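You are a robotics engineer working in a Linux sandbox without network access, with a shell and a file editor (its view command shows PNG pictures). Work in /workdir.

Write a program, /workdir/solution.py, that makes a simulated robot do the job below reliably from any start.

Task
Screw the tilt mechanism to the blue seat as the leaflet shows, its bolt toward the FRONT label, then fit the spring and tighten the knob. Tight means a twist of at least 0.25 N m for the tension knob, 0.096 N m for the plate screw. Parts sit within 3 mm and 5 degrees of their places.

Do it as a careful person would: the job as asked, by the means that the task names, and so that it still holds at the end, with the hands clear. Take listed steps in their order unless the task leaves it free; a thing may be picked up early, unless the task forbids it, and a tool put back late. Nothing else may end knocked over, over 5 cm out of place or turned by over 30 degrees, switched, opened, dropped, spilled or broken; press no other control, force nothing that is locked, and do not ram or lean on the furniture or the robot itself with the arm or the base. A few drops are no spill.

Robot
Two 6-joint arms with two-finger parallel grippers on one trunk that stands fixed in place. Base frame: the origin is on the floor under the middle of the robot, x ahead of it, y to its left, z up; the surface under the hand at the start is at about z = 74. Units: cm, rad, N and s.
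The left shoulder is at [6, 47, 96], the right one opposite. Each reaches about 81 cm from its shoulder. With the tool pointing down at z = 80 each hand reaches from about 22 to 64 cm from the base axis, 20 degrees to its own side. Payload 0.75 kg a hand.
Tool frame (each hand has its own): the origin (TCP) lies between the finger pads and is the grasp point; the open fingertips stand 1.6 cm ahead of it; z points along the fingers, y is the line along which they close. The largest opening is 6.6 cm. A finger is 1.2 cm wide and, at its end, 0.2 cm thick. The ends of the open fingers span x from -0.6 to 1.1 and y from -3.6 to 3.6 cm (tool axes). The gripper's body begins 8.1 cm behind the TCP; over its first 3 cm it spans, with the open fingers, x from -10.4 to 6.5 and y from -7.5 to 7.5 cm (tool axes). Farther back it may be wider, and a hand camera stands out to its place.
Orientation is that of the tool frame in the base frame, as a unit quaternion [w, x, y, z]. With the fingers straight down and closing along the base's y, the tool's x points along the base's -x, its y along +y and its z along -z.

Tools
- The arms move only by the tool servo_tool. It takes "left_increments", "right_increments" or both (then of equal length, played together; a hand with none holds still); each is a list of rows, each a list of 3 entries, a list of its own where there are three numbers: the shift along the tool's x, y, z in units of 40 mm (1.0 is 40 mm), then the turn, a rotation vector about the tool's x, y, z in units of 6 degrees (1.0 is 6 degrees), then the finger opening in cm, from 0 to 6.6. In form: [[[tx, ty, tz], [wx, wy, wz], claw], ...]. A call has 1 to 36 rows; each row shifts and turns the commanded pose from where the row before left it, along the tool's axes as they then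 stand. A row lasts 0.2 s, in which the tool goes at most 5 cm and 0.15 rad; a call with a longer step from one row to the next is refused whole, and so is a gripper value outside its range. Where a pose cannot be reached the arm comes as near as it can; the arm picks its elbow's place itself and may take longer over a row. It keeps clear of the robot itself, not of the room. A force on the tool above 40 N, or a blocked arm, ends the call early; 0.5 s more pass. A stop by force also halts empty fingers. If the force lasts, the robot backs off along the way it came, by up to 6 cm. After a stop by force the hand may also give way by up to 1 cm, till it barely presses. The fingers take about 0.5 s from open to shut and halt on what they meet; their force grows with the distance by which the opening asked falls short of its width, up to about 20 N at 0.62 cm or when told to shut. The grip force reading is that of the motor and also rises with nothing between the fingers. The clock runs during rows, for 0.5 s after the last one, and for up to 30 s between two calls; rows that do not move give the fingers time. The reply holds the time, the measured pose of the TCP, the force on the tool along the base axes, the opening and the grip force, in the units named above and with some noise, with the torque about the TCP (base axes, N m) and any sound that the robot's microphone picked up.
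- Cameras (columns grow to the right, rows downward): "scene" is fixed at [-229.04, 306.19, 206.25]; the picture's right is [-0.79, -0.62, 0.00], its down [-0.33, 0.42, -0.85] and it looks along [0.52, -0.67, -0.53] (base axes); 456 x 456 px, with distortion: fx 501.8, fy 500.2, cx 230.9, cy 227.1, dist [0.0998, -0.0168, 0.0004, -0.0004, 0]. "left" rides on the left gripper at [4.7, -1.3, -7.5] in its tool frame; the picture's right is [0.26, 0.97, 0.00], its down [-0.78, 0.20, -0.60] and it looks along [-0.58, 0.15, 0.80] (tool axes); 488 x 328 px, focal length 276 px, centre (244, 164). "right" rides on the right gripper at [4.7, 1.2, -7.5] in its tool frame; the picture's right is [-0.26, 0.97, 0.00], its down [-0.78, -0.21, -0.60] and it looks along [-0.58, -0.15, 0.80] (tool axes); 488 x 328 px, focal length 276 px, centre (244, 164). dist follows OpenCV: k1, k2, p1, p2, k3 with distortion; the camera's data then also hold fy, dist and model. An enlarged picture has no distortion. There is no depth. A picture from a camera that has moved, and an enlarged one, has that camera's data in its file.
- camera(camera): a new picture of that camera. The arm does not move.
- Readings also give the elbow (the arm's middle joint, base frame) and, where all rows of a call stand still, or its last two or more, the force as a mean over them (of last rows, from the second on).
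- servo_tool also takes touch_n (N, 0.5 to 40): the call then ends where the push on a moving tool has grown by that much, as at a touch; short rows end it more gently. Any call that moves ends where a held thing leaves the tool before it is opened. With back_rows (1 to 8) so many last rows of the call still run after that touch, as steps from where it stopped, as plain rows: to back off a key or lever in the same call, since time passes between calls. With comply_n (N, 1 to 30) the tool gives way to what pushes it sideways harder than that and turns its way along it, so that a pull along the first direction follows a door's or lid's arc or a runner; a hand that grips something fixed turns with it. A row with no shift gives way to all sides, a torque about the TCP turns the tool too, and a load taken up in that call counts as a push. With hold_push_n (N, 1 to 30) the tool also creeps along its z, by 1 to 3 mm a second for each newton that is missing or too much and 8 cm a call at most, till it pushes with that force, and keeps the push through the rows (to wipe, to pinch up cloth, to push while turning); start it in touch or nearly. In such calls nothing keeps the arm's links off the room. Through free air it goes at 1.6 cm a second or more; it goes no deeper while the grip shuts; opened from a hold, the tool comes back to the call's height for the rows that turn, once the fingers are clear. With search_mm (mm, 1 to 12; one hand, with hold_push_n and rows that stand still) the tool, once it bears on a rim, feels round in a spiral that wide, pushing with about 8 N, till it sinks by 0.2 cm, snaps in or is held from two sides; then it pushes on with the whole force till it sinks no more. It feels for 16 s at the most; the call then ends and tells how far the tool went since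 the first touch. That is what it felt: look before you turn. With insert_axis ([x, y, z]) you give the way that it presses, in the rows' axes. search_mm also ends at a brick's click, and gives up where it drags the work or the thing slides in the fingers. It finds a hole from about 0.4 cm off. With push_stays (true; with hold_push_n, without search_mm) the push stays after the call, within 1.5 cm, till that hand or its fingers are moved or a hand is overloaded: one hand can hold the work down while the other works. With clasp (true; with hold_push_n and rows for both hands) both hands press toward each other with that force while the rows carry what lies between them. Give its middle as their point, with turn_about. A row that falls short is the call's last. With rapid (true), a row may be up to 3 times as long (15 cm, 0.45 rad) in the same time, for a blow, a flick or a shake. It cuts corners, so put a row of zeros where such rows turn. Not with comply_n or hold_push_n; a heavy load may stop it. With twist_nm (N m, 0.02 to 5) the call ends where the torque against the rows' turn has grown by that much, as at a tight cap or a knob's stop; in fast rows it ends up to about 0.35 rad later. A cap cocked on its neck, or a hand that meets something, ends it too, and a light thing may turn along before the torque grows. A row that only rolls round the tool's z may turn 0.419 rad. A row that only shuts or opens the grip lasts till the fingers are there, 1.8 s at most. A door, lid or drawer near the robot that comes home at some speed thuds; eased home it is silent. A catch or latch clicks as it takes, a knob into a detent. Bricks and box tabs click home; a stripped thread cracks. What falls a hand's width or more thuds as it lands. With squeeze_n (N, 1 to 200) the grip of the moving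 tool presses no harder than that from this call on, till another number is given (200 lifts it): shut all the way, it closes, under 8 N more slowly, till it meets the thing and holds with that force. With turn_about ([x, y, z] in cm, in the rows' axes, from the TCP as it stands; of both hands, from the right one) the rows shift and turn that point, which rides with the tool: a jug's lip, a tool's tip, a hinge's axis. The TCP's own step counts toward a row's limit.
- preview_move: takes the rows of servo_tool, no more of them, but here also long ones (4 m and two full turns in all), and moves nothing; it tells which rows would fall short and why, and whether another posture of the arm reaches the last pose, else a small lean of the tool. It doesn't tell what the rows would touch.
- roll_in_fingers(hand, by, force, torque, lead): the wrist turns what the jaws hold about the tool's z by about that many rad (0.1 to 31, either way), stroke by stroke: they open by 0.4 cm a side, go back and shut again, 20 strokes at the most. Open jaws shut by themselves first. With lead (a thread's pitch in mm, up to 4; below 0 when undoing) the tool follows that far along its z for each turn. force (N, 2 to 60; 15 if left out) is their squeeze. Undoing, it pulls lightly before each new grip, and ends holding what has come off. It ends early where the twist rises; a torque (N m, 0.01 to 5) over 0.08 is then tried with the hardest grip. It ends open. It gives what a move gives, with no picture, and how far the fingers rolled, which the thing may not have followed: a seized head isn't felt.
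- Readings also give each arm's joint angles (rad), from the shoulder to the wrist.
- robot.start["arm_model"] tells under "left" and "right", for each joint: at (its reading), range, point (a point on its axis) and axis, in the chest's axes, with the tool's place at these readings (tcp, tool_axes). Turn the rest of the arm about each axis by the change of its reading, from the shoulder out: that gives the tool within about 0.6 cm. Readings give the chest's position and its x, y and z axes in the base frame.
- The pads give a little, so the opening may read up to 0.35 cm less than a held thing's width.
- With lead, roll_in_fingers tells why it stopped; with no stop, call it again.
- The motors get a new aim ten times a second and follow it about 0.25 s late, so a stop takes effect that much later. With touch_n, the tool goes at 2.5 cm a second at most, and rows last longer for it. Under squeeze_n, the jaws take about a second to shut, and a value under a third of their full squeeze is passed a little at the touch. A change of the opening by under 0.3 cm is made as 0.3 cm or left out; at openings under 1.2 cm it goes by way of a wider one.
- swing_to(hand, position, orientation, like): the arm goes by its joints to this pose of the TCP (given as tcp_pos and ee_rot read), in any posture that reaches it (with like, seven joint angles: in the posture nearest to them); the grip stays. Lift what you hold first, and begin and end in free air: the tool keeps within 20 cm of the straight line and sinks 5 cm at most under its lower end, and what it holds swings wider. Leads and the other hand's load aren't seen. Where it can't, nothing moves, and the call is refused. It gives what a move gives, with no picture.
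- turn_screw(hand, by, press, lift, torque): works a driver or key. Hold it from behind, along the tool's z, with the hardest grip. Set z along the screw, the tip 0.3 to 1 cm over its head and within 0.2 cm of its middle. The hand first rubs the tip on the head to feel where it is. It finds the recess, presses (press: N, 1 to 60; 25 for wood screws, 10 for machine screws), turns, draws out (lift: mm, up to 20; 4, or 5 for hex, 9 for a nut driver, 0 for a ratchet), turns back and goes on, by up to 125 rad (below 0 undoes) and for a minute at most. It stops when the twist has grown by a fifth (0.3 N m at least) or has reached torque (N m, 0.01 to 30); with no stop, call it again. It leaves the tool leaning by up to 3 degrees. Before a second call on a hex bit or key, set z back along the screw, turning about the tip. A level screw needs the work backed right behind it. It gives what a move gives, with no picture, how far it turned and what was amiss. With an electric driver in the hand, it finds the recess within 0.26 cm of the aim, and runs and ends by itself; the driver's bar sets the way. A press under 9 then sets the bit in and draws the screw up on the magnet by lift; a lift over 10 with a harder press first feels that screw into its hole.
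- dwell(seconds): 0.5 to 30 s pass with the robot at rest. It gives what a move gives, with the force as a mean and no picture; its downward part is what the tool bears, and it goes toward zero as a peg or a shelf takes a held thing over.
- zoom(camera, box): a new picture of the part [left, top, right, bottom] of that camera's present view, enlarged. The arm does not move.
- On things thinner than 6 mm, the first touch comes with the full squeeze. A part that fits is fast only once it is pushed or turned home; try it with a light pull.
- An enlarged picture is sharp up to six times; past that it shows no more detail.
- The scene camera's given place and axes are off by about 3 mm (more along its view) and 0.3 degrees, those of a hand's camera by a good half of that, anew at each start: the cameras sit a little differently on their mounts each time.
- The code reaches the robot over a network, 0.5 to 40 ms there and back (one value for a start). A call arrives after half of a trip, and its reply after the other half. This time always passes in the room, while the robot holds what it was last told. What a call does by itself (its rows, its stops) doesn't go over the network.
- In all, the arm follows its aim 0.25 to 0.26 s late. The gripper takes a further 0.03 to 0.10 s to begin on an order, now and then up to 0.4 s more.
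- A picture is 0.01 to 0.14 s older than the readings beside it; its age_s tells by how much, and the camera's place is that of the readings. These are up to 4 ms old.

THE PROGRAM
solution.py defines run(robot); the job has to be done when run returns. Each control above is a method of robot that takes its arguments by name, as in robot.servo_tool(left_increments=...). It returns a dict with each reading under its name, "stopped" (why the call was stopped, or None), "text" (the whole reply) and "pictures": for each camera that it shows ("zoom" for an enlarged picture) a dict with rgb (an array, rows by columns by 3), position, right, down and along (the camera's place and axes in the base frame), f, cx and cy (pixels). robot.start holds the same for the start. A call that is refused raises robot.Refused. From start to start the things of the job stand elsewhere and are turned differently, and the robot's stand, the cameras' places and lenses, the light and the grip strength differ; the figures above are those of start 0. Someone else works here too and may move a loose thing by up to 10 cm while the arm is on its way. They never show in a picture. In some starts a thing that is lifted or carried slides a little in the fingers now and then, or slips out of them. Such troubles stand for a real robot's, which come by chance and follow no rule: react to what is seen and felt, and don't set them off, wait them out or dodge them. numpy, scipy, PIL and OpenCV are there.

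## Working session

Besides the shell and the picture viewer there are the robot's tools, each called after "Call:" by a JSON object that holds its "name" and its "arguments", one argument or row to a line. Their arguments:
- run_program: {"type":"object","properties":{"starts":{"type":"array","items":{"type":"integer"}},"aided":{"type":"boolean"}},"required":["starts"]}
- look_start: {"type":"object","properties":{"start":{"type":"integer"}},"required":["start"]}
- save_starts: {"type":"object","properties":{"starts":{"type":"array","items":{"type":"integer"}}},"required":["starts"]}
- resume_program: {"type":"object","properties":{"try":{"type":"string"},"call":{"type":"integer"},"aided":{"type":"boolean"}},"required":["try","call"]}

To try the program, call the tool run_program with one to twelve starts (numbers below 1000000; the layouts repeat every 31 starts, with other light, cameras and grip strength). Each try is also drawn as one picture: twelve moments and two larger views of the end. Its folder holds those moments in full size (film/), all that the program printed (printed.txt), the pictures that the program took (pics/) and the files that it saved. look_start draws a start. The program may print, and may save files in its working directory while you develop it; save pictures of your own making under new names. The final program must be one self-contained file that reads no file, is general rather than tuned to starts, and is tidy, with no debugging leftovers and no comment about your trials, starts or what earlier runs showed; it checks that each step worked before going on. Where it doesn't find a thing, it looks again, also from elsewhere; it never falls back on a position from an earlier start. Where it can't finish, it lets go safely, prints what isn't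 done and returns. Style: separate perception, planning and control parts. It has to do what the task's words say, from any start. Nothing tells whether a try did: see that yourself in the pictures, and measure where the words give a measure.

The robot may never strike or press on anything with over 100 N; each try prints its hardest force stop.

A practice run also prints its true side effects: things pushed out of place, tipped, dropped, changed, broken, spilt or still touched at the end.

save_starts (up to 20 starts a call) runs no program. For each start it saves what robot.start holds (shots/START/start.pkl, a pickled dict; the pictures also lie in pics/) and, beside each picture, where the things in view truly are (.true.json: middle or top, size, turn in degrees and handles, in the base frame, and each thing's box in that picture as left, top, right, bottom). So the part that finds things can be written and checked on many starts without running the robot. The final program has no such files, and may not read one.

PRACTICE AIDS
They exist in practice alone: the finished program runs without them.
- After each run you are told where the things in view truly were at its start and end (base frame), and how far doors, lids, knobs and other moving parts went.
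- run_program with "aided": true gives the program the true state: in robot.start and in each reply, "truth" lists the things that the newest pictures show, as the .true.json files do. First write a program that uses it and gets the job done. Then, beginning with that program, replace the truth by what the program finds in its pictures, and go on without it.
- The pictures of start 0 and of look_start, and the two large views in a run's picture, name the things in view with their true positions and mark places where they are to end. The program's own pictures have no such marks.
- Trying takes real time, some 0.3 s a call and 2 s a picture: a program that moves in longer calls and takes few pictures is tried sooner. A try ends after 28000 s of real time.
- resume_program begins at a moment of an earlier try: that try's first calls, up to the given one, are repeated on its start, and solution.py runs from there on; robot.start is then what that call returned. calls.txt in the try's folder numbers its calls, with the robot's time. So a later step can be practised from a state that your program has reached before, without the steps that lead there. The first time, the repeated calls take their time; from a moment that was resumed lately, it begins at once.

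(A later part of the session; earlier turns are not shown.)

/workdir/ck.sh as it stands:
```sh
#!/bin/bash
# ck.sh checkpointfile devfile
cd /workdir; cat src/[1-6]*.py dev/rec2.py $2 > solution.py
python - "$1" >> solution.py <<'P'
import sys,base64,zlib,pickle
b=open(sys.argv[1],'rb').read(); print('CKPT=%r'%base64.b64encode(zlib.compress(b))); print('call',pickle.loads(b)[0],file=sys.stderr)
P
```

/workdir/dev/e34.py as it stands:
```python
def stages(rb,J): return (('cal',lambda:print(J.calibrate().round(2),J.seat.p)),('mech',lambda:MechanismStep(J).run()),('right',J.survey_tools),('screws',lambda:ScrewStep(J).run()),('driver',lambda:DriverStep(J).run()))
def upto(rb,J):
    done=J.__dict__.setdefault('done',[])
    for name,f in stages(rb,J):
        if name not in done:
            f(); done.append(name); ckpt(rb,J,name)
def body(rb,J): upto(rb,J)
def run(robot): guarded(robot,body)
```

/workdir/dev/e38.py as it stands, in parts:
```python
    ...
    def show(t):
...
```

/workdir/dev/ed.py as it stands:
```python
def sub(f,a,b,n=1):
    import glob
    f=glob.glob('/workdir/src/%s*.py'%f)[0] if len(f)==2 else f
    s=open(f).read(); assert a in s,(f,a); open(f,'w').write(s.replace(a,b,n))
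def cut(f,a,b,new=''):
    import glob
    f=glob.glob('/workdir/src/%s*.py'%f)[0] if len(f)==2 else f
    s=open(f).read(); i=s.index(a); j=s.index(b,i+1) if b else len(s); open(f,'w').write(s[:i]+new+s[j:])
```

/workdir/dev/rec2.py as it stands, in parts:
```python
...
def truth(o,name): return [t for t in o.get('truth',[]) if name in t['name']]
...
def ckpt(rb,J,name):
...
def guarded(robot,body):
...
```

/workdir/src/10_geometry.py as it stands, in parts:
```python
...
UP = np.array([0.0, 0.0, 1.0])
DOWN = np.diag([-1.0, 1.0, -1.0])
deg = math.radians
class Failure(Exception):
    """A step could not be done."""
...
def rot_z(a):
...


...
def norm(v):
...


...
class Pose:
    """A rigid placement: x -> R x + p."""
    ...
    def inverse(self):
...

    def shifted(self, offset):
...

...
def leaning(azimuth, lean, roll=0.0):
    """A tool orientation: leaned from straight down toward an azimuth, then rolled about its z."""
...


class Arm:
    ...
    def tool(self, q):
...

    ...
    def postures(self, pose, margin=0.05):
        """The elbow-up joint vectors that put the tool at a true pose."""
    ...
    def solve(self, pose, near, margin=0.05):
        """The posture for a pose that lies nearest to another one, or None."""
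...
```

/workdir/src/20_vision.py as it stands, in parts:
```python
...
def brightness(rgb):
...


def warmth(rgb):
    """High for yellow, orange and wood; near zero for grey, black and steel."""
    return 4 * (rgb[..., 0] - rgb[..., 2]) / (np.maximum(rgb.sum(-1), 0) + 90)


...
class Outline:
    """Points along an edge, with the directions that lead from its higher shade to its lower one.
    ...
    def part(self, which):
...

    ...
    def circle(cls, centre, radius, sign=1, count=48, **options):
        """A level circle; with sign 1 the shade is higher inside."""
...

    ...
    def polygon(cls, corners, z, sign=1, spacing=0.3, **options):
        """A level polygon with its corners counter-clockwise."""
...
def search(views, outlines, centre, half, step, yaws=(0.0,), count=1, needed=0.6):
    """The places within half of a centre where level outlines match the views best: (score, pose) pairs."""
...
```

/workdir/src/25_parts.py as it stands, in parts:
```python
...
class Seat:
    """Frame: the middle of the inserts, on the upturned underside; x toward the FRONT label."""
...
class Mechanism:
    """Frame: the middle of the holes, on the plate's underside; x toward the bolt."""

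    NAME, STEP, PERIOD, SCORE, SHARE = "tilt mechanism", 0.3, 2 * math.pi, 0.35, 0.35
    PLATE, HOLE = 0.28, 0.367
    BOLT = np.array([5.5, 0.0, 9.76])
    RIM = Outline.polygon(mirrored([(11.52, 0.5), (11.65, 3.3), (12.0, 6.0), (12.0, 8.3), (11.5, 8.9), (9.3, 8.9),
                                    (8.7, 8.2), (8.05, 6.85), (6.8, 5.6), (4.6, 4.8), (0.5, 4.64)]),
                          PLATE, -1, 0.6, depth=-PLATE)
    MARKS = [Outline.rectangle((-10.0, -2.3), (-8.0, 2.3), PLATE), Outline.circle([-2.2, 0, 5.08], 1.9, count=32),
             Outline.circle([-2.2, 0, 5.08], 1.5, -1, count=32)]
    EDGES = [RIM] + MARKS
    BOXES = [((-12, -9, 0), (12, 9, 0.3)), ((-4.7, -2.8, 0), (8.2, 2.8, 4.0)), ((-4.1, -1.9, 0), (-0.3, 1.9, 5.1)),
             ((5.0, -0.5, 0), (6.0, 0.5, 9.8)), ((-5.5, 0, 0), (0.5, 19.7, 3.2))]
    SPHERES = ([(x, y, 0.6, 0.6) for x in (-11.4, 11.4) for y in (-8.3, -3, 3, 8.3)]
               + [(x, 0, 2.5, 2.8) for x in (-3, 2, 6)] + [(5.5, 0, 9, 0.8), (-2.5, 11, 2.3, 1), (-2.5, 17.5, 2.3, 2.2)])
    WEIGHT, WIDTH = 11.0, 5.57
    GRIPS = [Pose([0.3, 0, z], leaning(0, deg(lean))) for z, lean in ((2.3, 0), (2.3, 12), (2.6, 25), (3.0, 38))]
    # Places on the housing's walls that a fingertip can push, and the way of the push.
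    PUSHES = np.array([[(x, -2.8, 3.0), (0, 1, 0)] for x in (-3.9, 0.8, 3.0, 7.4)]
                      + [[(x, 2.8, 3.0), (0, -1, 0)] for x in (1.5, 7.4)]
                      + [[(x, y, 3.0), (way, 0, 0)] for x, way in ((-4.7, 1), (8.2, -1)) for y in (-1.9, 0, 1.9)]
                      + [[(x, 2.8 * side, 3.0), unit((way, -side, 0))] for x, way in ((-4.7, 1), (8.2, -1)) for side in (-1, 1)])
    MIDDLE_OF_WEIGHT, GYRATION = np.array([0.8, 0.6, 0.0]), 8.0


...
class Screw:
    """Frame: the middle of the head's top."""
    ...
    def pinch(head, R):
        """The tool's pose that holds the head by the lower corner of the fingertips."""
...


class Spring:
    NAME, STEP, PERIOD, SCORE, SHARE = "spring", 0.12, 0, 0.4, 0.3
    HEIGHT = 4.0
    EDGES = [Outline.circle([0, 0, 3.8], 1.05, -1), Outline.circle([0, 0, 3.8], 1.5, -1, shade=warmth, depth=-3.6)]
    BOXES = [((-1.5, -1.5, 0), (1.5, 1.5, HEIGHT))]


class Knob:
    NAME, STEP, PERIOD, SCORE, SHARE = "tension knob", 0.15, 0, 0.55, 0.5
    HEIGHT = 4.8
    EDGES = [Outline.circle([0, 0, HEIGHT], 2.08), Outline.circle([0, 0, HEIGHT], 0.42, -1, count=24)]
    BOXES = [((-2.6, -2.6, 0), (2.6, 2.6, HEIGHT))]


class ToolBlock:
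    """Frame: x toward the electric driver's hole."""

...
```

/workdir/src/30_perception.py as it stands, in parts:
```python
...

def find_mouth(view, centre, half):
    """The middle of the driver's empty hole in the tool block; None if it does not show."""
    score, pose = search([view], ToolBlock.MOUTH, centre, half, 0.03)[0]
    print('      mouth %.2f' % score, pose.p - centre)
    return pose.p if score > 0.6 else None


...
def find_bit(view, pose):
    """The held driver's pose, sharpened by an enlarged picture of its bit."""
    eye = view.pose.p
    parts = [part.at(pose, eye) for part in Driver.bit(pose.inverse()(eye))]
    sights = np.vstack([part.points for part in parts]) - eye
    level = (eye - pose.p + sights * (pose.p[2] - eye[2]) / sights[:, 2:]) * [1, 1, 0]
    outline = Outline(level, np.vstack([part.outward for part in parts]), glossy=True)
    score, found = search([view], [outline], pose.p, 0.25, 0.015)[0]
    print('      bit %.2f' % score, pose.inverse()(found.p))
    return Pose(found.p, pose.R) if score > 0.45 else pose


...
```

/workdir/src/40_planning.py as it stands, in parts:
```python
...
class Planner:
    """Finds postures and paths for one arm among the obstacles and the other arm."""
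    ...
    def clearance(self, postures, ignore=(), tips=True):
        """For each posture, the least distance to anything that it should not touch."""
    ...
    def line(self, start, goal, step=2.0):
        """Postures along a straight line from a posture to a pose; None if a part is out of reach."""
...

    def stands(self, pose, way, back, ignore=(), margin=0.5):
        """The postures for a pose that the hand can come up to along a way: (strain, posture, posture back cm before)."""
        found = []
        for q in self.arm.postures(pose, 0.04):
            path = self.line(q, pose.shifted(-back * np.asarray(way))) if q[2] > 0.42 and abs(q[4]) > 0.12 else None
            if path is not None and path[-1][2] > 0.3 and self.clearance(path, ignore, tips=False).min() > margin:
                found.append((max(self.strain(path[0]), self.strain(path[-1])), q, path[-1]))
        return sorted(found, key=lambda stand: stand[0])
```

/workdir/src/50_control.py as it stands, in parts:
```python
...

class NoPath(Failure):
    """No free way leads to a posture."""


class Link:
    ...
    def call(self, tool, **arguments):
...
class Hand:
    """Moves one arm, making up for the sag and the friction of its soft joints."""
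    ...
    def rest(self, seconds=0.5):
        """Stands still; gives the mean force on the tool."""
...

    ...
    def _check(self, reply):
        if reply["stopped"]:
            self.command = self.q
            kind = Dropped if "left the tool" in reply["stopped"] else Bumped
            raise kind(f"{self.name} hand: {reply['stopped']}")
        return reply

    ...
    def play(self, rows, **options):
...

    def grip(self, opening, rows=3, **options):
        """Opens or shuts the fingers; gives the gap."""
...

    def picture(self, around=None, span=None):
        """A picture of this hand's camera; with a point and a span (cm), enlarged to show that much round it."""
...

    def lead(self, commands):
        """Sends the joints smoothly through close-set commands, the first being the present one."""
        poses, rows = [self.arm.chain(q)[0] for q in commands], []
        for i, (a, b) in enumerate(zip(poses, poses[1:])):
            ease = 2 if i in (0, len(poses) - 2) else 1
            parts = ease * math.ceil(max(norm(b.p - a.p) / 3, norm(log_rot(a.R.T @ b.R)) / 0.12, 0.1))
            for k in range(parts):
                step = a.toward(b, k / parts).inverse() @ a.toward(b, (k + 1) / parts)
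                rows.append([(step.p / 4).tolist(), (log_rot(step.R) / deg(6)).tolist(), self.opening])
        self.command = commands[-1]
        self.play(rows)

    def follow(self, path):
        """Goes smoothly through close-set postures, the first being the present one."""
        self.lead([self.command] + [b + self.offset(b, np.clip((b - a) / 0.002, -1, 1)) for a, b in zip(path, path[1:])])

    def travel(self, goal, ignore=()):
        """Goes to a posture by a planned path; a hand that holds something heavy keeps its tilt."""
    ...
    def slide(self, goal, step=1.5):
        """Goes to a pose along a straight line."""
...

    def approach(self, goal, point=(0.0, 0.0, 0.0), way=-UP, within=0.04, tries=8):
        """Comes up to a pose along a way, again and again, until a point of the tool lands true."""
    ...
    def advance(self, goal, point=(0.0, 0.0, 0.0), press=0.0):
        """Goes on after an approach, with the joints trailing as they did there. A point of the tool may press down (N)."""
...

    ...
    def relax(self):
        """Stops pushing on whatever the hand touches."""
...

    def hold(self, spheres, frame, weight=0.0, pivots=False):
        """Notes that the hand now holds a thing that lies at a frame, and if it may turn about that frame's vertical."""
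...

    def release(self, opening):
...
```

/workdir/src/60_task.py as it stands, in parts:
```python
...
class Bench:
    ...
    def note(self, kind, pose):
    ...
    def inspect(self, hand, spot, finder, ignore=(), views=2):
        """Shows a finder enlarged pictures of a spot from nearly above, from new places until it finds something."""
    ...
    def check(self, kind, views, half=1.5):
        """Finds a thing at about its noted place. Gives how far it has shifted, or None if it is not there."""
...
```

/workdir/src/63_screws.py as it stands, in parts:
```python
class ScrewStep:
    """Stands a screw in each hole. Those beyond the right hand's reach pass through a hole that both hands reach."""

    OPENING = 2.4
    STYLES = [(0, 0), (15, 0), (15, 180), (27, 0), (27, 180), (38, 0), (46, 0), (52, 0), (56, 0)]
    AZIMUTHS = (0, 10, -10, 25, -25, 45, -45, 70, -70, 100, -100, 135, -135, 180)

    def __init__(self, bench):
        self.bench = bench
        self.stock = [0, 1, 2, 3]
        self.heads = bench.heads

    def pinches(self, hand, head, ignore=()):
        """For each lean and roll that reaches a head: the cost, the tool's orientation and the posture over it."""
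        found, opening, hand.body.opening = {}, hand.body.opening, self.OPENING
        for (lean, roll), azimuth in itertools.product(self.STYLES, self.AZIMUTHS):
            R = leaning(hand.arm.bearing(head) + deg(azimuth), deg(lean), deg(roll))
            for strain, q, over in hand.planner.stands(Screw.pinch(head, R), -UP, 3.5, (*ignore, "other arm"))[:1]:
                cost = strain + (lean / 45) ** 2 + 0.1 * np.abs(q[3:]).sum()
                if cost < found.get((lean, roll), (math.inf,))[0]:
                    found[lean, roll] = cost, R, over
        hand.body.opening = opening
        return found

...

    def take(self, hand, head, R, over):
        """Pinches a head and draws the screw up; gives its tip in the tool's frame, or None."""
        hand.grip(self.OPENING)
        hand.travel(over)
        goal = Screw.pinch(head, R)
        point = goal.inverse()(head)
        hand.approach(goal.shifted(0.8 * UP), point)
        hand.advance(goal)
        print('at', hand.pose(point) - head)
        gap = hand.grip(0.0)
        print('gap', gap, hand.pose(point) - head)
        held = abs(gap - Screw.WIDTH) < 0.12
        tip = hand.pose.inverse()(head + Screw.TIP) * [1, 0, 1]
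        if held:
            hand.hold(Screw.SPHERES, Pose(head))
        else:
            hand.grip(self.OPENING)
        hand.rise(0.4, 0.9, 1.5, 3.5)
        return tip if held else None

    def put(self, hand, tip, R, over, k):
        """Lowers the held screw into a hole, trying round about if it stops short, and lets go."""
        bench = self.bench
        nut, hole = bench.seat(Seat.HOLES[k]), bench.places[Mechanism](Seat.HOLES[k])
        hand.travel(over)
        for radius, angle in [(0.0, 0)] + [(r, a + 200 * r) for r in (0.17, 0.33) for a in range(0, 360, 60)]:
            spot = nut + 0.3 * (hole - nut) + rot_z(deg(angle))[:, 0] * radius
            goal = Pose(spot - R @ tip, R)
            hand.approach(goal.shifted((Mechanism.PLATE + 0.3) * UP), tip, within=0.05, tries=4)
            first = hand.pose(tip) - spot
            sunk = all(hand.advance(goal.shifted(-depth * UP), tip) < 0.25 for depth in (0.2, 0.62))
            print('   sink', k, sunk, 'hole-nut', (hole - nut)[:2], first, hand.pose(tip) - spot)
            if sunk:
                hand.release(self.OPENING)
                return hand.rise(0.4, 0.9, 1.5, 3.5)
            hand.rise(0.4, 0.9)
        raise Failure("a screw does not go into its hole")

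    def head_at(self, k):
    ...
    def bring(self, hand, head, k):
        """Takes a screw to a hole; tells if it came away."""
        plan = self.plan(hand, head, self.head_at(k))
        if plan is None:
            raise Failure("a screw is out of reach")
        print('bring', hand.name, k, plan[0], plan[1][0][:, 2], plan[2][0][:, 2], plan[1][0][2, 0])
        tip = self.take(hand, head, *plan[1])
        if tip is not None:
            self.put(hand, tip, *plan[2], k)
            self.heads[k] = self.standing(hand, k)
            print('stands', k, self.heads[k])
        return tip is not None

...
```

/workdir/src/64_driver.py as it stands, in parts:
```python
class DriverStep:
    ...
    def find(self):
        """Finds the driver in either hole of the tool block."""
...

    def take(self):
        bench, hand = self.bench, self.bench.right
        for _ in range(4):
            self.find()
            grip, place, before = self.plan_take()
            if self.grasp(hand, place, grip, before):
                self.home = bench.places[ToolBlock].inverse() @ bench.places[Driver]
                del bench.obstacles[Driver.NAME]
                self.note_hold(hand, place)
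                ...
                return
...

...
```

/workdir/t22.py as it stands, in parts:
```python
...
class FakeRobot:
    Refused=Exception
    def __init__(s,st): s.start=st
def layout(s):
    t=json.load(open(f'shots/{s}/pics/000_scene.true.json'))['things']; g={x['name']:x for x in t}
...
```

```bash
cd /workdir && python - <<'P'
exec(open('dev/ed.py').read())
sub('30','''    outline = Outline(level, np.vstack([part.outward for part in parts]), glossy=True)''','''    outline = Outline(level, np.vstack([part.outward for part in parts]), faint, glossy=True)''')
sub('20','''def warmth(rgb):''','''def faint(rgb):
    """Brightness, for edges of little contrast."""
    return 2.5 * brightness(rgb)


def warmth(rgb):''')
sub('30','''def find_mouth(''','''def find_bolt(view, centre, half):
    """The middle of the bolt's end; None if it does not show."""
    score, pose = search([view], Mechanism.BOLT_END, centre, half, 0.02)[0]
    print('      bolt %.2f' % score, pose.p - centre)
    return pose.p if score > 0.45 else None


def find_mouth(''')
sub('25','''    RIM = Outline.polygon(''','''    BOLT_END = [Outline.circle([0, 0, 0], 0.4, count=70, glossy=True)]
    RIM = Outline.polygon(''')
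sub('25','''    BOXES = [((-1.5, -1.5, 0), (1.5, 1.5, HEIGHT))]
''','''    BOXES = [((-1.5, -1.5, 0), (1.5, 1.5, HEIGHT))]
    SPHERES = [(0, 0, 1, 1.8), (0, 0, 3, 1.8)]
    GRIP, OPENING, WIDTHS, SEATED = 2.7, 5.0, (2.6, 3.15), Seat.TOP + 4.05
''')
sub('25','''    BOXES = [((-2.6, -2.6, 0), (2.6, 2.6, HEIGHT))]
''','''    BOXES = [((-2.6, -2.6, 0), (2.6, 2.6, HEIGHT))]
    SPHERES = [(0, 0, 2.4, 3.3)]
    GRIP, OPENING, WIDTHS, SEATED = 3.4, 6.6, (4.3, 5.5), Seat.TOP + 6.25
    PITCH, TRAVEL = 0.125, 0.75
''')
sub('40','''    def stands(self''','''    def grips(self, pose_for, opening, back, ignore=(), head_on=False):
        """For each lean and roll that reaches the pose for that orientation: the cost, the pose and the posture before it.

        The hand comes from back cm above, or, head on, from that far back along its fingers.
        """
        found, kept, self.body.opening = {}, self.body.opening, opening
        bearing = self.arm.bearing(pose_for(DOWN).p)
        for (lean, roll), azimuth in itertools.product(self.STYLES, self.AZIMUTHS):
            pose = pose_for(leaning(bearing + deg(azimuth), deg(lean), deg(roll)))
            for strain, q, before in self.stands(pose, pose.R[:, 2] if head_on else -UP, back, (*ignore, "other arm"))[:1]:
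                cost = strain + (lean / 45) ** 2 + 0.1 * np.abs(q[3:]).sum()
                if cost < found.get((lean, roll), (math.inf,))[0]:
                    found[lean, roll] = cost, pose, before
        self.body.opening = kept
        return found

    @staticmethod
    def pair(takes, puts):
        """Of grips for taking and for putting, the cheapest two of one style, each as (pose, posture before); or None."""
        style = min(takes.keys() & puts.keys(), key=lambda style: takes[style][0] + puts[style][0], default=None)
        return style and (takes[style][1:], puts[style][1:])

    def stroke(self, point, ignore=()):
        """Postures 5 degrees apart for the longest clockwise turn of the tool about the vertical through a point."""
        best, bearing = (0.0, []), self.arm.bearing(point)
        for lean in (0, 20, 30, 40, 48, 55, 62):
            run = []
            for azimuth in range(160, -161, -5):
                found = [q for q in self.arm.postures(Pose(point, leaning(bearing + deg(azimuth), deg(lean))), 0.08)
                         if q[4] > 0.15 and q[2] > 0.5 and self.clearance([q], ignore)[0] > 1.2]
                run = run + found if run and found and np.abs(found[0] - run[-1]).max() < 0.5 else found
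                best = max(best, (len(run) * (1 - lean / 250), run), key=lambda option: option[0])
        return best[1]

    def stands(self''')
sub('40','''    TRUNK = ''','''    STYLES = [(0, 0), (15, 0), (15, 180), (27, 0), (27, 180), (38, 0), (46, 0), (52, 0), (56, 0)]
    AZIMUTHS = (0, 10, -10, 25, -25, 45, -45, 70, -70, 100, -100, 135, -135, 180)
    TRUNK = ''')
cut('63','    STYLES = ','\n    def __init__')
cut('63','    def pinches(','    def take(','''    def pinches(self, hand, head):
        return hand.planner.grips(lambda R: Screw.pinch(head, R), self.OPENING, 3.5)

''')
sub('63','def take(self, hand, head, R, over):','def take(self, hand, head, goal, over):')
sub('63','''        goal = Screw.pinch(head, R)
''','')
sub('63','def put(self, hand, tip, R, over, k):','def put(self, hand, tip, pose, over, k):')
sub('63','goal = Pose(spot - R @ tip, R)','goal = Pose(spot - pose.R @ tip, pose.R)')
sub('63','plan = self.plan(hand, head, self.head_at(k))','plan = Planner.pair(self.pinches(hand, head), self.pinches(hand, self.head_at(k)))')
sub('63',"plan[0], plan[1][0][:, 2], plan[2][0][:, 2], plan[1][0][2, 0])","plan[0][0].R[:, 2], plan[1][0].R[:, 2])")
sub('63','*plan[1])','*plan[0])'); sub('63','*plan[2], k','*plan[1], k')
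sub('50','''class NoPath(''','''class Tight(Failure):
    """A turn was ended by the twist against it."""


class NoPath(''')
sub('50','''            kind = Dropped if "left the tool" in reply["stopped"] else Bumped
''','''            kind = Dropped if "left the tool" in reply["stopped"] else Tight if "twist" in reply["stopped"] else Bumped
''')
sub('50','def lead(self, commands):','def lead(self, commands, **options):')
sub('50','''        self.command = commands[-1]
        self.play(rows)''','''        self.command = commands[-1]
        self.play(rows, **options)''')
sub('50','def follow(self, path):','def follow(self, path, **options):')
sub('50','for a, b in zip(path, path[1:])])\n\n    def travel','for a, b in zip(path, path[1:])],\n                  **options)\n\n    def travel')
open('src/65_bolt.py','w').write('''

class BoltStep:
    """Puts the spring and the knob on the bolt, and tightens the knob."""

    TWIST = 0.45

    def __init__(self, bench):
        self.bench = bench
        self.hand = bench.right
        self.bolt = None

    def find_bolt(self):
        spot = self.bench.places[Mechanism](Mechanism.BOLT)
        self.bolt = self.bench.inspect(self.hand, spot, lambda view: find_bolt(view, spot, 0.6), views=4)
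        if self.bolt is None:
            raise Failure("the bolt is not seen")

    def on_bolt(self, z):
        return np.r_[self.bolt[:2], z]

    def plan(self, kind):
        planner, foot, seated = self.hand.planner, self.bench.places[kind].p, self.on_bolt(kind.SEATED)
        takes = planner.grips(lambda R: Pose(foot + kind.GRIP * UP, R), kind.OPENING, 7.5, [kind.NAME], head_on=True)
        puts = planner.grips(lambda R: Pose(seated + kind.GRIP * UP, R), kind.OPENING, self.bolt[2] + 2 - seated[2], [Spring.NAME])
        plan = Planner.pair(takes, puts)
        if plan is None:
            raise Failure(f"no grip carries the {kind.NAME} to the bolt")
        return plan

    def take(self, kind):
        """Picks a thing up. Gives its foot in the tool's frame, and the tool's pose and the posture for putting it."""
        bench, hand = self.bench, self.hand
        for _ in range(6):
            (goal, before), put = self.plan(kind)
            hand.grip(kind.OPENING)
            hand.travel(before)
            shift = bench.check(kind, [hand.picture()])
            print('take', kind.NAME, goal.R[:, 2], put[0].R[:, 2], shift)
            if shift is None:
                bench.find(hand, kind, [bench.places[kind].p], 12)
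            elif shift < 1.0:
                place = bench.places[kind]
                goal = Pose(place.p + kind.GRIP * UP, goal.R)
                hand.approach(goal.shifted(-5.2 * goal.R[:, 2]), way=goal.R[:, 2], within=0.08, tries=3)
                hand.slide(goal, 0.8)
                print('at', hand.pose.p - goal.p)
                if kind.WIDTHS[0] < hand.grip(0.0) < kind.WIDTHS[1]:
                    print('gap', hand.gap, hand.pose.p - goal.p)
                    foot = hand.pose.inverse()(place.p) * [1, 0, 1]
                    hand.hold(kind.SPHERES, place)
                    del bench.obstacles[kind.NAME]
                    hand.slide(hand.pose.shifted(4 * UP))
                    return foot, *put
                self.let_go(kind)
        raise Failure(f"the {kind.NAME} could not be gripped")

    def let_go(self, kind):
        self.hand.relax()
        self.hand.release(kind.OPENING)
        self.hand.slide(self.hand.pose.shifted(6.5 * UP))

    def put(self, kind, foot, pose, over):
        """Lowers the held thing over the bolt till it rests, trying round about if it stops short."""
        hand = self.hand
        hand.travel(over)
        for radius, angle in [(0.0, 0)] + [(r, a + 50 * r) for r in (0.6, 1.1) for a in range(0, 360, 60)]:
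            def at(z):
                return Pose(self.on_bolt(z) + radius * rot_z(deg(angle))[:, 0] - pose.R @ foot, pose.R)

            hand.approach(at(self.bolt[2] + 1.2), foot, within=0.05, tries=4)
            for z in np.arange(self.bolt[2] + 0.3, kind.SEATED - 1.0, -0.75):
                short = hand.advance(at(max(z, kind.SEATED - 0.3)), foot)
                print('   lower', hand.pose(foot) - self.on_bolt(kind.SEATED), short, hand.rest())
                if short > 0.25:
                    break
            if hand.pose(foot)[2] < kind.SEATED + 1.3:
                self.let_go(kind)
                return self.bench.note(kind, Pose(self.on_bolt(kind.SEATED)))
            hand.slide(at(self.bolt[2] + 1.5), 0.6)
        raise Failure(f"the {kind.NAME} does not go over the bolt")

    def tighten(self):
        hand = self.hand
        hand.grip(Hand.OPEN)
        point = self.on_bolt(Knob.SEATED + Knob.GRIP - Knob.TRAVEL / 2)
        stroke = hand.planner.stroke(point, [Spring.NAME, Knob.NAME])
        spare = (len(stroke) - 1) % 12
        stroke = stroke[spare // 2:][:len(stroke) - spare]
        print('stroke', len(stroke), stroke[0], stroke[-1], hand.arm.tool(stroke[0]).R[:, 2])
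        poses = [hand.arm.tool(q).shifted(-0.15 * UP * k / len(stroke)) for k, q in enumerate(stroke)]
        forth = [hand.arm.solve(pose, q, 0.0) for pose, q in zip(poses, stroke)]
        hand.travel(hand.planner.line(stroke[0], poses[0].shifted(5 * UP))[-1])
        hand.approach(poses[0].shifted(4.5 * UP), tries=3)
        hand.slide(poses[0], 0.8)
        turned = 0.0
        while turned < 9 * 2 * math.pi:
            hand.grip(0.0)
            begin = hand.q
            try:
                hand.follow(forth, twist_nm=self.TWIST)
            except Tight as e:
                print(e)
                return
            turned += deg(5) * (len(stroke) - 1)
            self.debug(turned, begin, forth)
            hand.relax()
            hand.grip(Hand.OPEN)
            hand.follow(stroke[::-1])

    def run(self):
        self.find_bolt()
        for kind in (Spring, Knob):
            self.put(kind, *self.take(kind))
''')
P
sed -i "s/('driver',lambda:DriverStep(J).run()))/('driver',lambda:DriverStep(J).run()),('bolt',lambda:J.__dict__.setdefault('B',BoltStep(J)).run()))/" dev/e34.py
cat dev/e34.py - > dev/e39.py <<'P'
def body(rb,J):
    upto(rb,J); h=J.right; B=J.B
    def dbg(turned,begin=None,forth=None):
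        F=h.rest(); o=J.link.reading; s=J.link.call('camera',camera='scene')
        print('%.0f'%math.degrees(turned),h.gap,begin is not None and (h.arm.tool(begin).p-h.arm.tool(forth[0]).p,h.pose.p-h.arm.tool(forth[-1]).p),F,o['right_torque'],[(x['centre'],x['yaw'],x['tilt']) for x in truth(s,'knob')])
    B.debug=dbg; dbg(0); B.tighten(); dbg(0); del B.debug; ckpt(rb,J,'tight')
def run(robot): guarded(robot,body)
P
cat > t36.py <<'P'
exec(open('t22.py').read().split("if __name__")[0])
for s in (8,4,0,5,2,3,25,19,1):
    B,g=layout(s); B.obstacles.pop('unseen on the left'); B.obstacles.pop('unseen on the right'); B.note(Mechanism,B.seat); S=BoltStep(B); S.bolt=B.seat(Mechanism.BOLT); h=B.right
    t0=time.time(); st=h.planner.stroke(S.on_bolt(89.1),['other arm']); 
    print(s,'%.0f'%norm((S.bolt-h.arm.shoulder)[:2]),5*len(st)-5,'lean %.0f'%math.degrees(math.acos(-h.arm.tool(st[0]).R[2,2]+-1e-9)),st[0],st[len(st)//2],st[-1],'%.1f'%(time.time()-t0))
P
python t36.py; ./ck.sh runs/070_start0/driver.ck dev/e39.py
```

```text
8 53 320 lean 0 [ 0.852  0.696  1.081  0.     1.365 -2.793] [ 0.852  0.696  1.081  0.     1.365 -0.   ] [0.852 0.696 1.081 0.    1.365 2.793] 0.3
4 58 320 lean 0 [ 0.822  0.963  0.58   0.     1.599 -2.793] [ 0.822  0.963  0.58   0.     1.599 -0.   ] [0.822 0.963 0.58  0.    1.599 2.793] 0.2
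0 61 150 lean 40 [ 0.62   1.043  0.58   0.699  1.499 -1.567] [ 0.832  0.574  1.467 -0.     0.403  0.   ] [ 1.044  1.043  0.58  -0.699  1.499  1.567] 0.2
5 62 140 lean 30 [ 0.697  1.039  0.522  0.515  1.486 -1.402] [ 0.857  0.662  1.235 -0.     0.721  0.   ] [ 1.017  1.039  0.522 -0.515  1.486  1.402] 0.1
2 74 50 lean 55 [ 0.78   1.096  0.604  0.732  0.7   -0.943] [ 0.897  0.973  0.848  0.     0.361 -0.   ] [ 1.014  1.096  0.604 -0.732  0.7    0.943] 0.0
3 69 90 lean 48 [ 0.559  1.081  0.569  0.767  1.075 -1.197] [ 0.737  0.8    1.116 -0.     0.387  0.   ] [ 0.915  1.081  0.569 -0.767  1.075  1.197] 0.1
25 66 110 lean 48 [ 0.476  1.043  0.645  0.826  1.195 -1.383] [ 0.684  0.701  1.304  0.     0.299 -0.   ] [ 0.893  1.043  0.645 -0.826  1.195  1.383] 0.1
19 70 90 lean 55 [ 0.525  1.09   0.615  0.931  1.015 -1.327] [ 0.722  0.8    1.184 -0.     0.197  0.   ] [ 0.919  1.09   0.615 -0.931  1.015  1.327] 0.1
1 73 60 lean 55 [ 0.579  1.088  0.62   0.81   0.77  -1.067] [ 0.718  0.927  0.937  0.     0.317 -0.   ] [ 0.857  1.088  0.62  -0.81   0.77   1.067] 0.0call 802
```

```bash
cd /workdir; wc -l src/*.py; cat src/65_bolt.py; cat dev/e39.py
```

```text
   247 src/10_geometry.py
   281 src/20_vision.py
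   139 src/25_parts.py
   161 src/30_perception.py
   277 src/40_planning.py
   284 src/50_control.py
   158 src/60_task.py
   182 src/62_mechanism.py
   108 src/63_screws.py
   238 src/64_driver.py
   114 src/65_bolt.py
  2189 total


class BoltStep:
    """Puts the spring and the knob on the bolt, and tightens the knob."""

    TWIST = 0.45

    def __init__(self, bench):
        self.bench = bench
        self.hand = bench.right
        self.bolt = None

    def find_bolt(self):
        spot = self.bench.places[Mechanism](Mechanism.BOLT)
        self.bolt = self.bench.inspect(self.hand, spot, lambda view: find_bolt(view, spot, 0.6), views=4)
        if self.bolt is None:
            raise Failure("the bolt is not seen")

    def on_bolt(self, z):
        return np.r_[self.bolt[:2], z]

    def plan(self, kind):
        planner, foot, seated = self.hand.planner, self.bench.places[kind].p, self.on_bolt(kind.SEATED)
        takes = planner.grips(lambda R: Pose(foot + kind.GRIP * UP, R), kind.OPENING, 7.5, [kind.NAME], head_on=True)
        puts = planner.grips(lambda R: Pose(seated + kind.GRIP * UP, R), kind.OPENING, self.bolt[2] + 2 - seated[2], [Spring.NAME])
        plan = Planner.pair(takes, puts)
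        if plan is None:
            raise Failure(f"no grip carries the {kind.NAME} to the bolt")
        return plan

    def take(self, kind):
        """Picks a thing up. Gives its foot in the tool's frame, and the tool's pose and the posture for putting it."""
        bench, hand = self.bench, self.hand
        for _ in range(6):
            (goal, before), put = self.plan(kind)
            hand.grip(kind.OPENING)
            hand.travel(before)
            shift = bench.check(kind, [hand.picture()])
            print('take', kind.NAME, goal.R[:, 2], put[0].R[:, 2], shift)
            if shift is None:
                bench.find(hand, kind, [bench.places[kind].p], 12)
            elif shift < 1.0:
                place = bench.places[kind]
                goal = Pose(place.p + kind.GRIP * UP, goal.R)
                hand.approach(goal.shifted(-5.2 * goal.R[:, 2]), way=goal.R[:, 2], within=0.08, tries=3)
                hand.slide(goal, 0.8)
                print('at', hand.pose.p - goal.p)
                if kind.WIDTHS[0] < hand.grip(0.0) < kind.WIDTHS[1]:
                    print('gap', hand.gap, hand.pose.p - goal.p)
                    foot = hand.pose.inverse()(place.p) * [1, 0, 1]
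                    hand.hold(kind.SPHERES, place)
                    del bench.obstacles[kind.NAME]
                    hand.slide(hand.pose.shifted(4 * UP))
                    return foot, *put
                self.let_go(kind)
        raise Failure(f"the {kind.NAME} could not be gripped")

    def let_go(self, kind):
        self.hand.relax()
        self.hand.release(kind.OPENING)
        self.hand.slide(self.hand.pose.shifted(6.5 * UP))

    def put(self, kind, foot, pose, over):
        """Lowers the held thing over the bolt till it rests, trying round about if it stops short."""
        hand = self.hand
        hand.travel(over)
        for radius, angle in [(0.0, 0)] + [(r, a + 50 * r) for r in (0.6, 1.1) for a in range(0, 360, 60)]:
            def at(z):
                return Pose(self.on_bolt(z) + radius * rot_z(deg(angle))[:, 0] - pose.R @ foot, pose.R)

            hand.approach(at(self.bolt[2] + 1.2), foot, within=0.05, tries=4)
            for z in np.arange(self.bolt[2] + 0.3, kind.SEATED - 1.0, -0.75):
                short = hand.advance(at(max(z, kind.SEATED - 0.3)), foot)
                print('   lower', hand.pose(foot) - self.on_bolt(kind.SEATED), short, hand.rest())
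                if short > 0.25:
                    break
            if hand.pose(foot)[2] < kind.SEATED + 1.3:
                self.let_go(kind)
                return self.bench.note(kind, Pose(self.on_bolt(kind.SEATED)))
            hand.slide(at(self.bolt[2] + 1.5), 0.6)
        raise Failure(f"the {kind.NAME} does not go over the bolt")

    def tighten(self):
        hand = self.hand
        hand.grip(Hand.OPEN)
        point = self.on_bolt(Knob.SEATED + Knob.GRIP - Knob.TRAVEL / 2)
        stroke = hand.planner.stroke(point, [Spring.NAME, Knob.NAME])
        spare = (len(stroke) - 1) % 12
        stroke = stroke[spare // 2:][:len(stroke) - spare]
        print('stroke', len(stroke), stroke[0], stroke[-1], hand.arm.tool(stroke[0]).R[:, 2])
        poses = [hand.arm.tool(q).shifted(-0.15 * UP * k / len(stroke)) for k, q in enumerate(stroke)]
        forth = [hand.arm.solve(pose, q, 0.0) for pose, q in zip(poses, stroke)]
        hand.travel(hand.planner.line(stroke[0], poses[0].shifted(5 * UP))[-1])
        hand.approach(poses[0].shifted(4.5 * UP), tries=3)
        hand.slide(poses[0], 0.8)
        turned = 0.0
        while turned < 9 * 2 * math.pi:
            hand.grip(0.0)
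            begin = hand.q
            try:
                hand.follow(forth, twist_nm=self.TWIST)
            except Tight as e:
                print(e)
                return
            turned += deg(5) * (len(stroke) - 1)
            self.debug(turned, begin, forth)
            hand.relax()
            hand.grip(Hand.OPEN)
            hand.follow(stroke[::-1])

    def run(self):
        self.find_bolt()
        for kind in (Spring, Knob):
            self.put(kind, *self.take(kind))
def stages(rb,J): return (('cal',lambda:print(J.calibrate().round(2),J.seat.p)),('mech',lambda:MechanismStep(J).run()),('right',J.survey_tools),('screws',lambda:ScrewStep(J).run()),('driver',lambda:DriverStep(J).run()),('bolt',lambda:J.__dict__.setdefault('B',BoltStep(J)).run()))
def upto(rb,J):
    done=J.__dict__.setdefault('done',[])
    for name,f in stages(rb,J):
        if name not in done:
            f(); done.append(name); ckpt(rb,J,name)
def body(rb,J): upto(rb,J)
def run(robot): guarded(robot,body)
def body(rb,J):
    upto(rb,J); h=J.right; B=J.B
    def dbg(turned,begin=None,forth=None):
        F=h.rest(); o=J.link.reading; s=J.link.call('camera',camera='scene')
        print('%.0f'%math.degrees(turned),h.gap,begin is not None and (h.arm.tool(begin).p-h.arm.tool(forth[0]).p,h.pose.p-h.arm.tool(forth[-1]).p),F,o['right_torque'],[(x['centre'],x['yaw'],x['tilt']) for x in truth(s,'knob')])
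    B.debug=dbg; dbg(0); B.tighten(); dbg(0); del B.debug; ckpt(rb,J,'tight')
def run(robot): guarded(robot,body)
```

Call:
{"name": "resume_program", "arguments": {
  "try": "070_start0",
  "call": 802,
  "aided": true
}}

```text
start 0: the program ran to its end; ended at 976 s after 116 calls; force stops 0; side effects: none; picture: runs/071_start0/film.png
truly, at the start (base frame, cm): blue typist seat middle [47.0, 3.5, 76.9], turned -90.0 degrees; tilt mechanism middle [47.9, 42.5, 78.9], turned -103.0 degrees; tension knob middle [41.6, -31.6, 76.4], turned -64.0 degrees; plate screw middle [33.4, -34.1, 76.2], turned -84.0 degrees; electric cross screwdriver middle [53.2, -35.9, 89.9], turned -114.0 degrees; way bar (green end pushed in: it drives in; red: o middle [52.7, -35.7, 84.8], slid to 0.5 (shut -0.5, open 0.5); cross screwdriver middle [56.6, -28.3, 84.1], turned -114.0 degrees; screw block middle [32.9, -28.9, 75.0], turned -84.0 degrees; tool block middle [54.9, -32.0, 77.5], turned -114.0 degrees
truly, at the end (base frame, cm): blue typist seat middle [47.0, 3.5, 76.9], turned -91.0 degrees; tilt mechanism middle [52.3, 3.4, 84.7], turned -90.0 degrees; tension spring middle [50.9, -18.2, 76.0], turned -159.0 degrees; tension knob middle [41.6, -31.6, 76.4], turned -64.0 degrees; plate screw middle [54.4, -7.1, 79.5], turned 39.0 degrees; cross screwdriver middle [56.4, -28.2, 84.1], turned -114.0 degrees; electric cross screwdriver middle [53.0, -36.0, 89.9], turned -107.0 degrees; tool block middle [54.9, -32.0, 77.5], turned -114.0 degrees; leaflet middle [79.0, -4.1, 87.3], turned -93.0 degrees; screw block middle [32.7, -29.0, 75.0], turned -83.0 degrees
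truly, parts that move: way bar (green end pushed in: it drives in; red: o slides from -5 (shut) to 5 (open) mm: 5 at the start, 5 to 5 on the way, 5 at the end; electric cross screwdriver shaft turns from 0 (shut) to 360 (open) degrees: -9174.6 at the start, -9174.6 to -9174.6 on the way, -9174.6 at the end
Failure('the spring could not be gripped')
```

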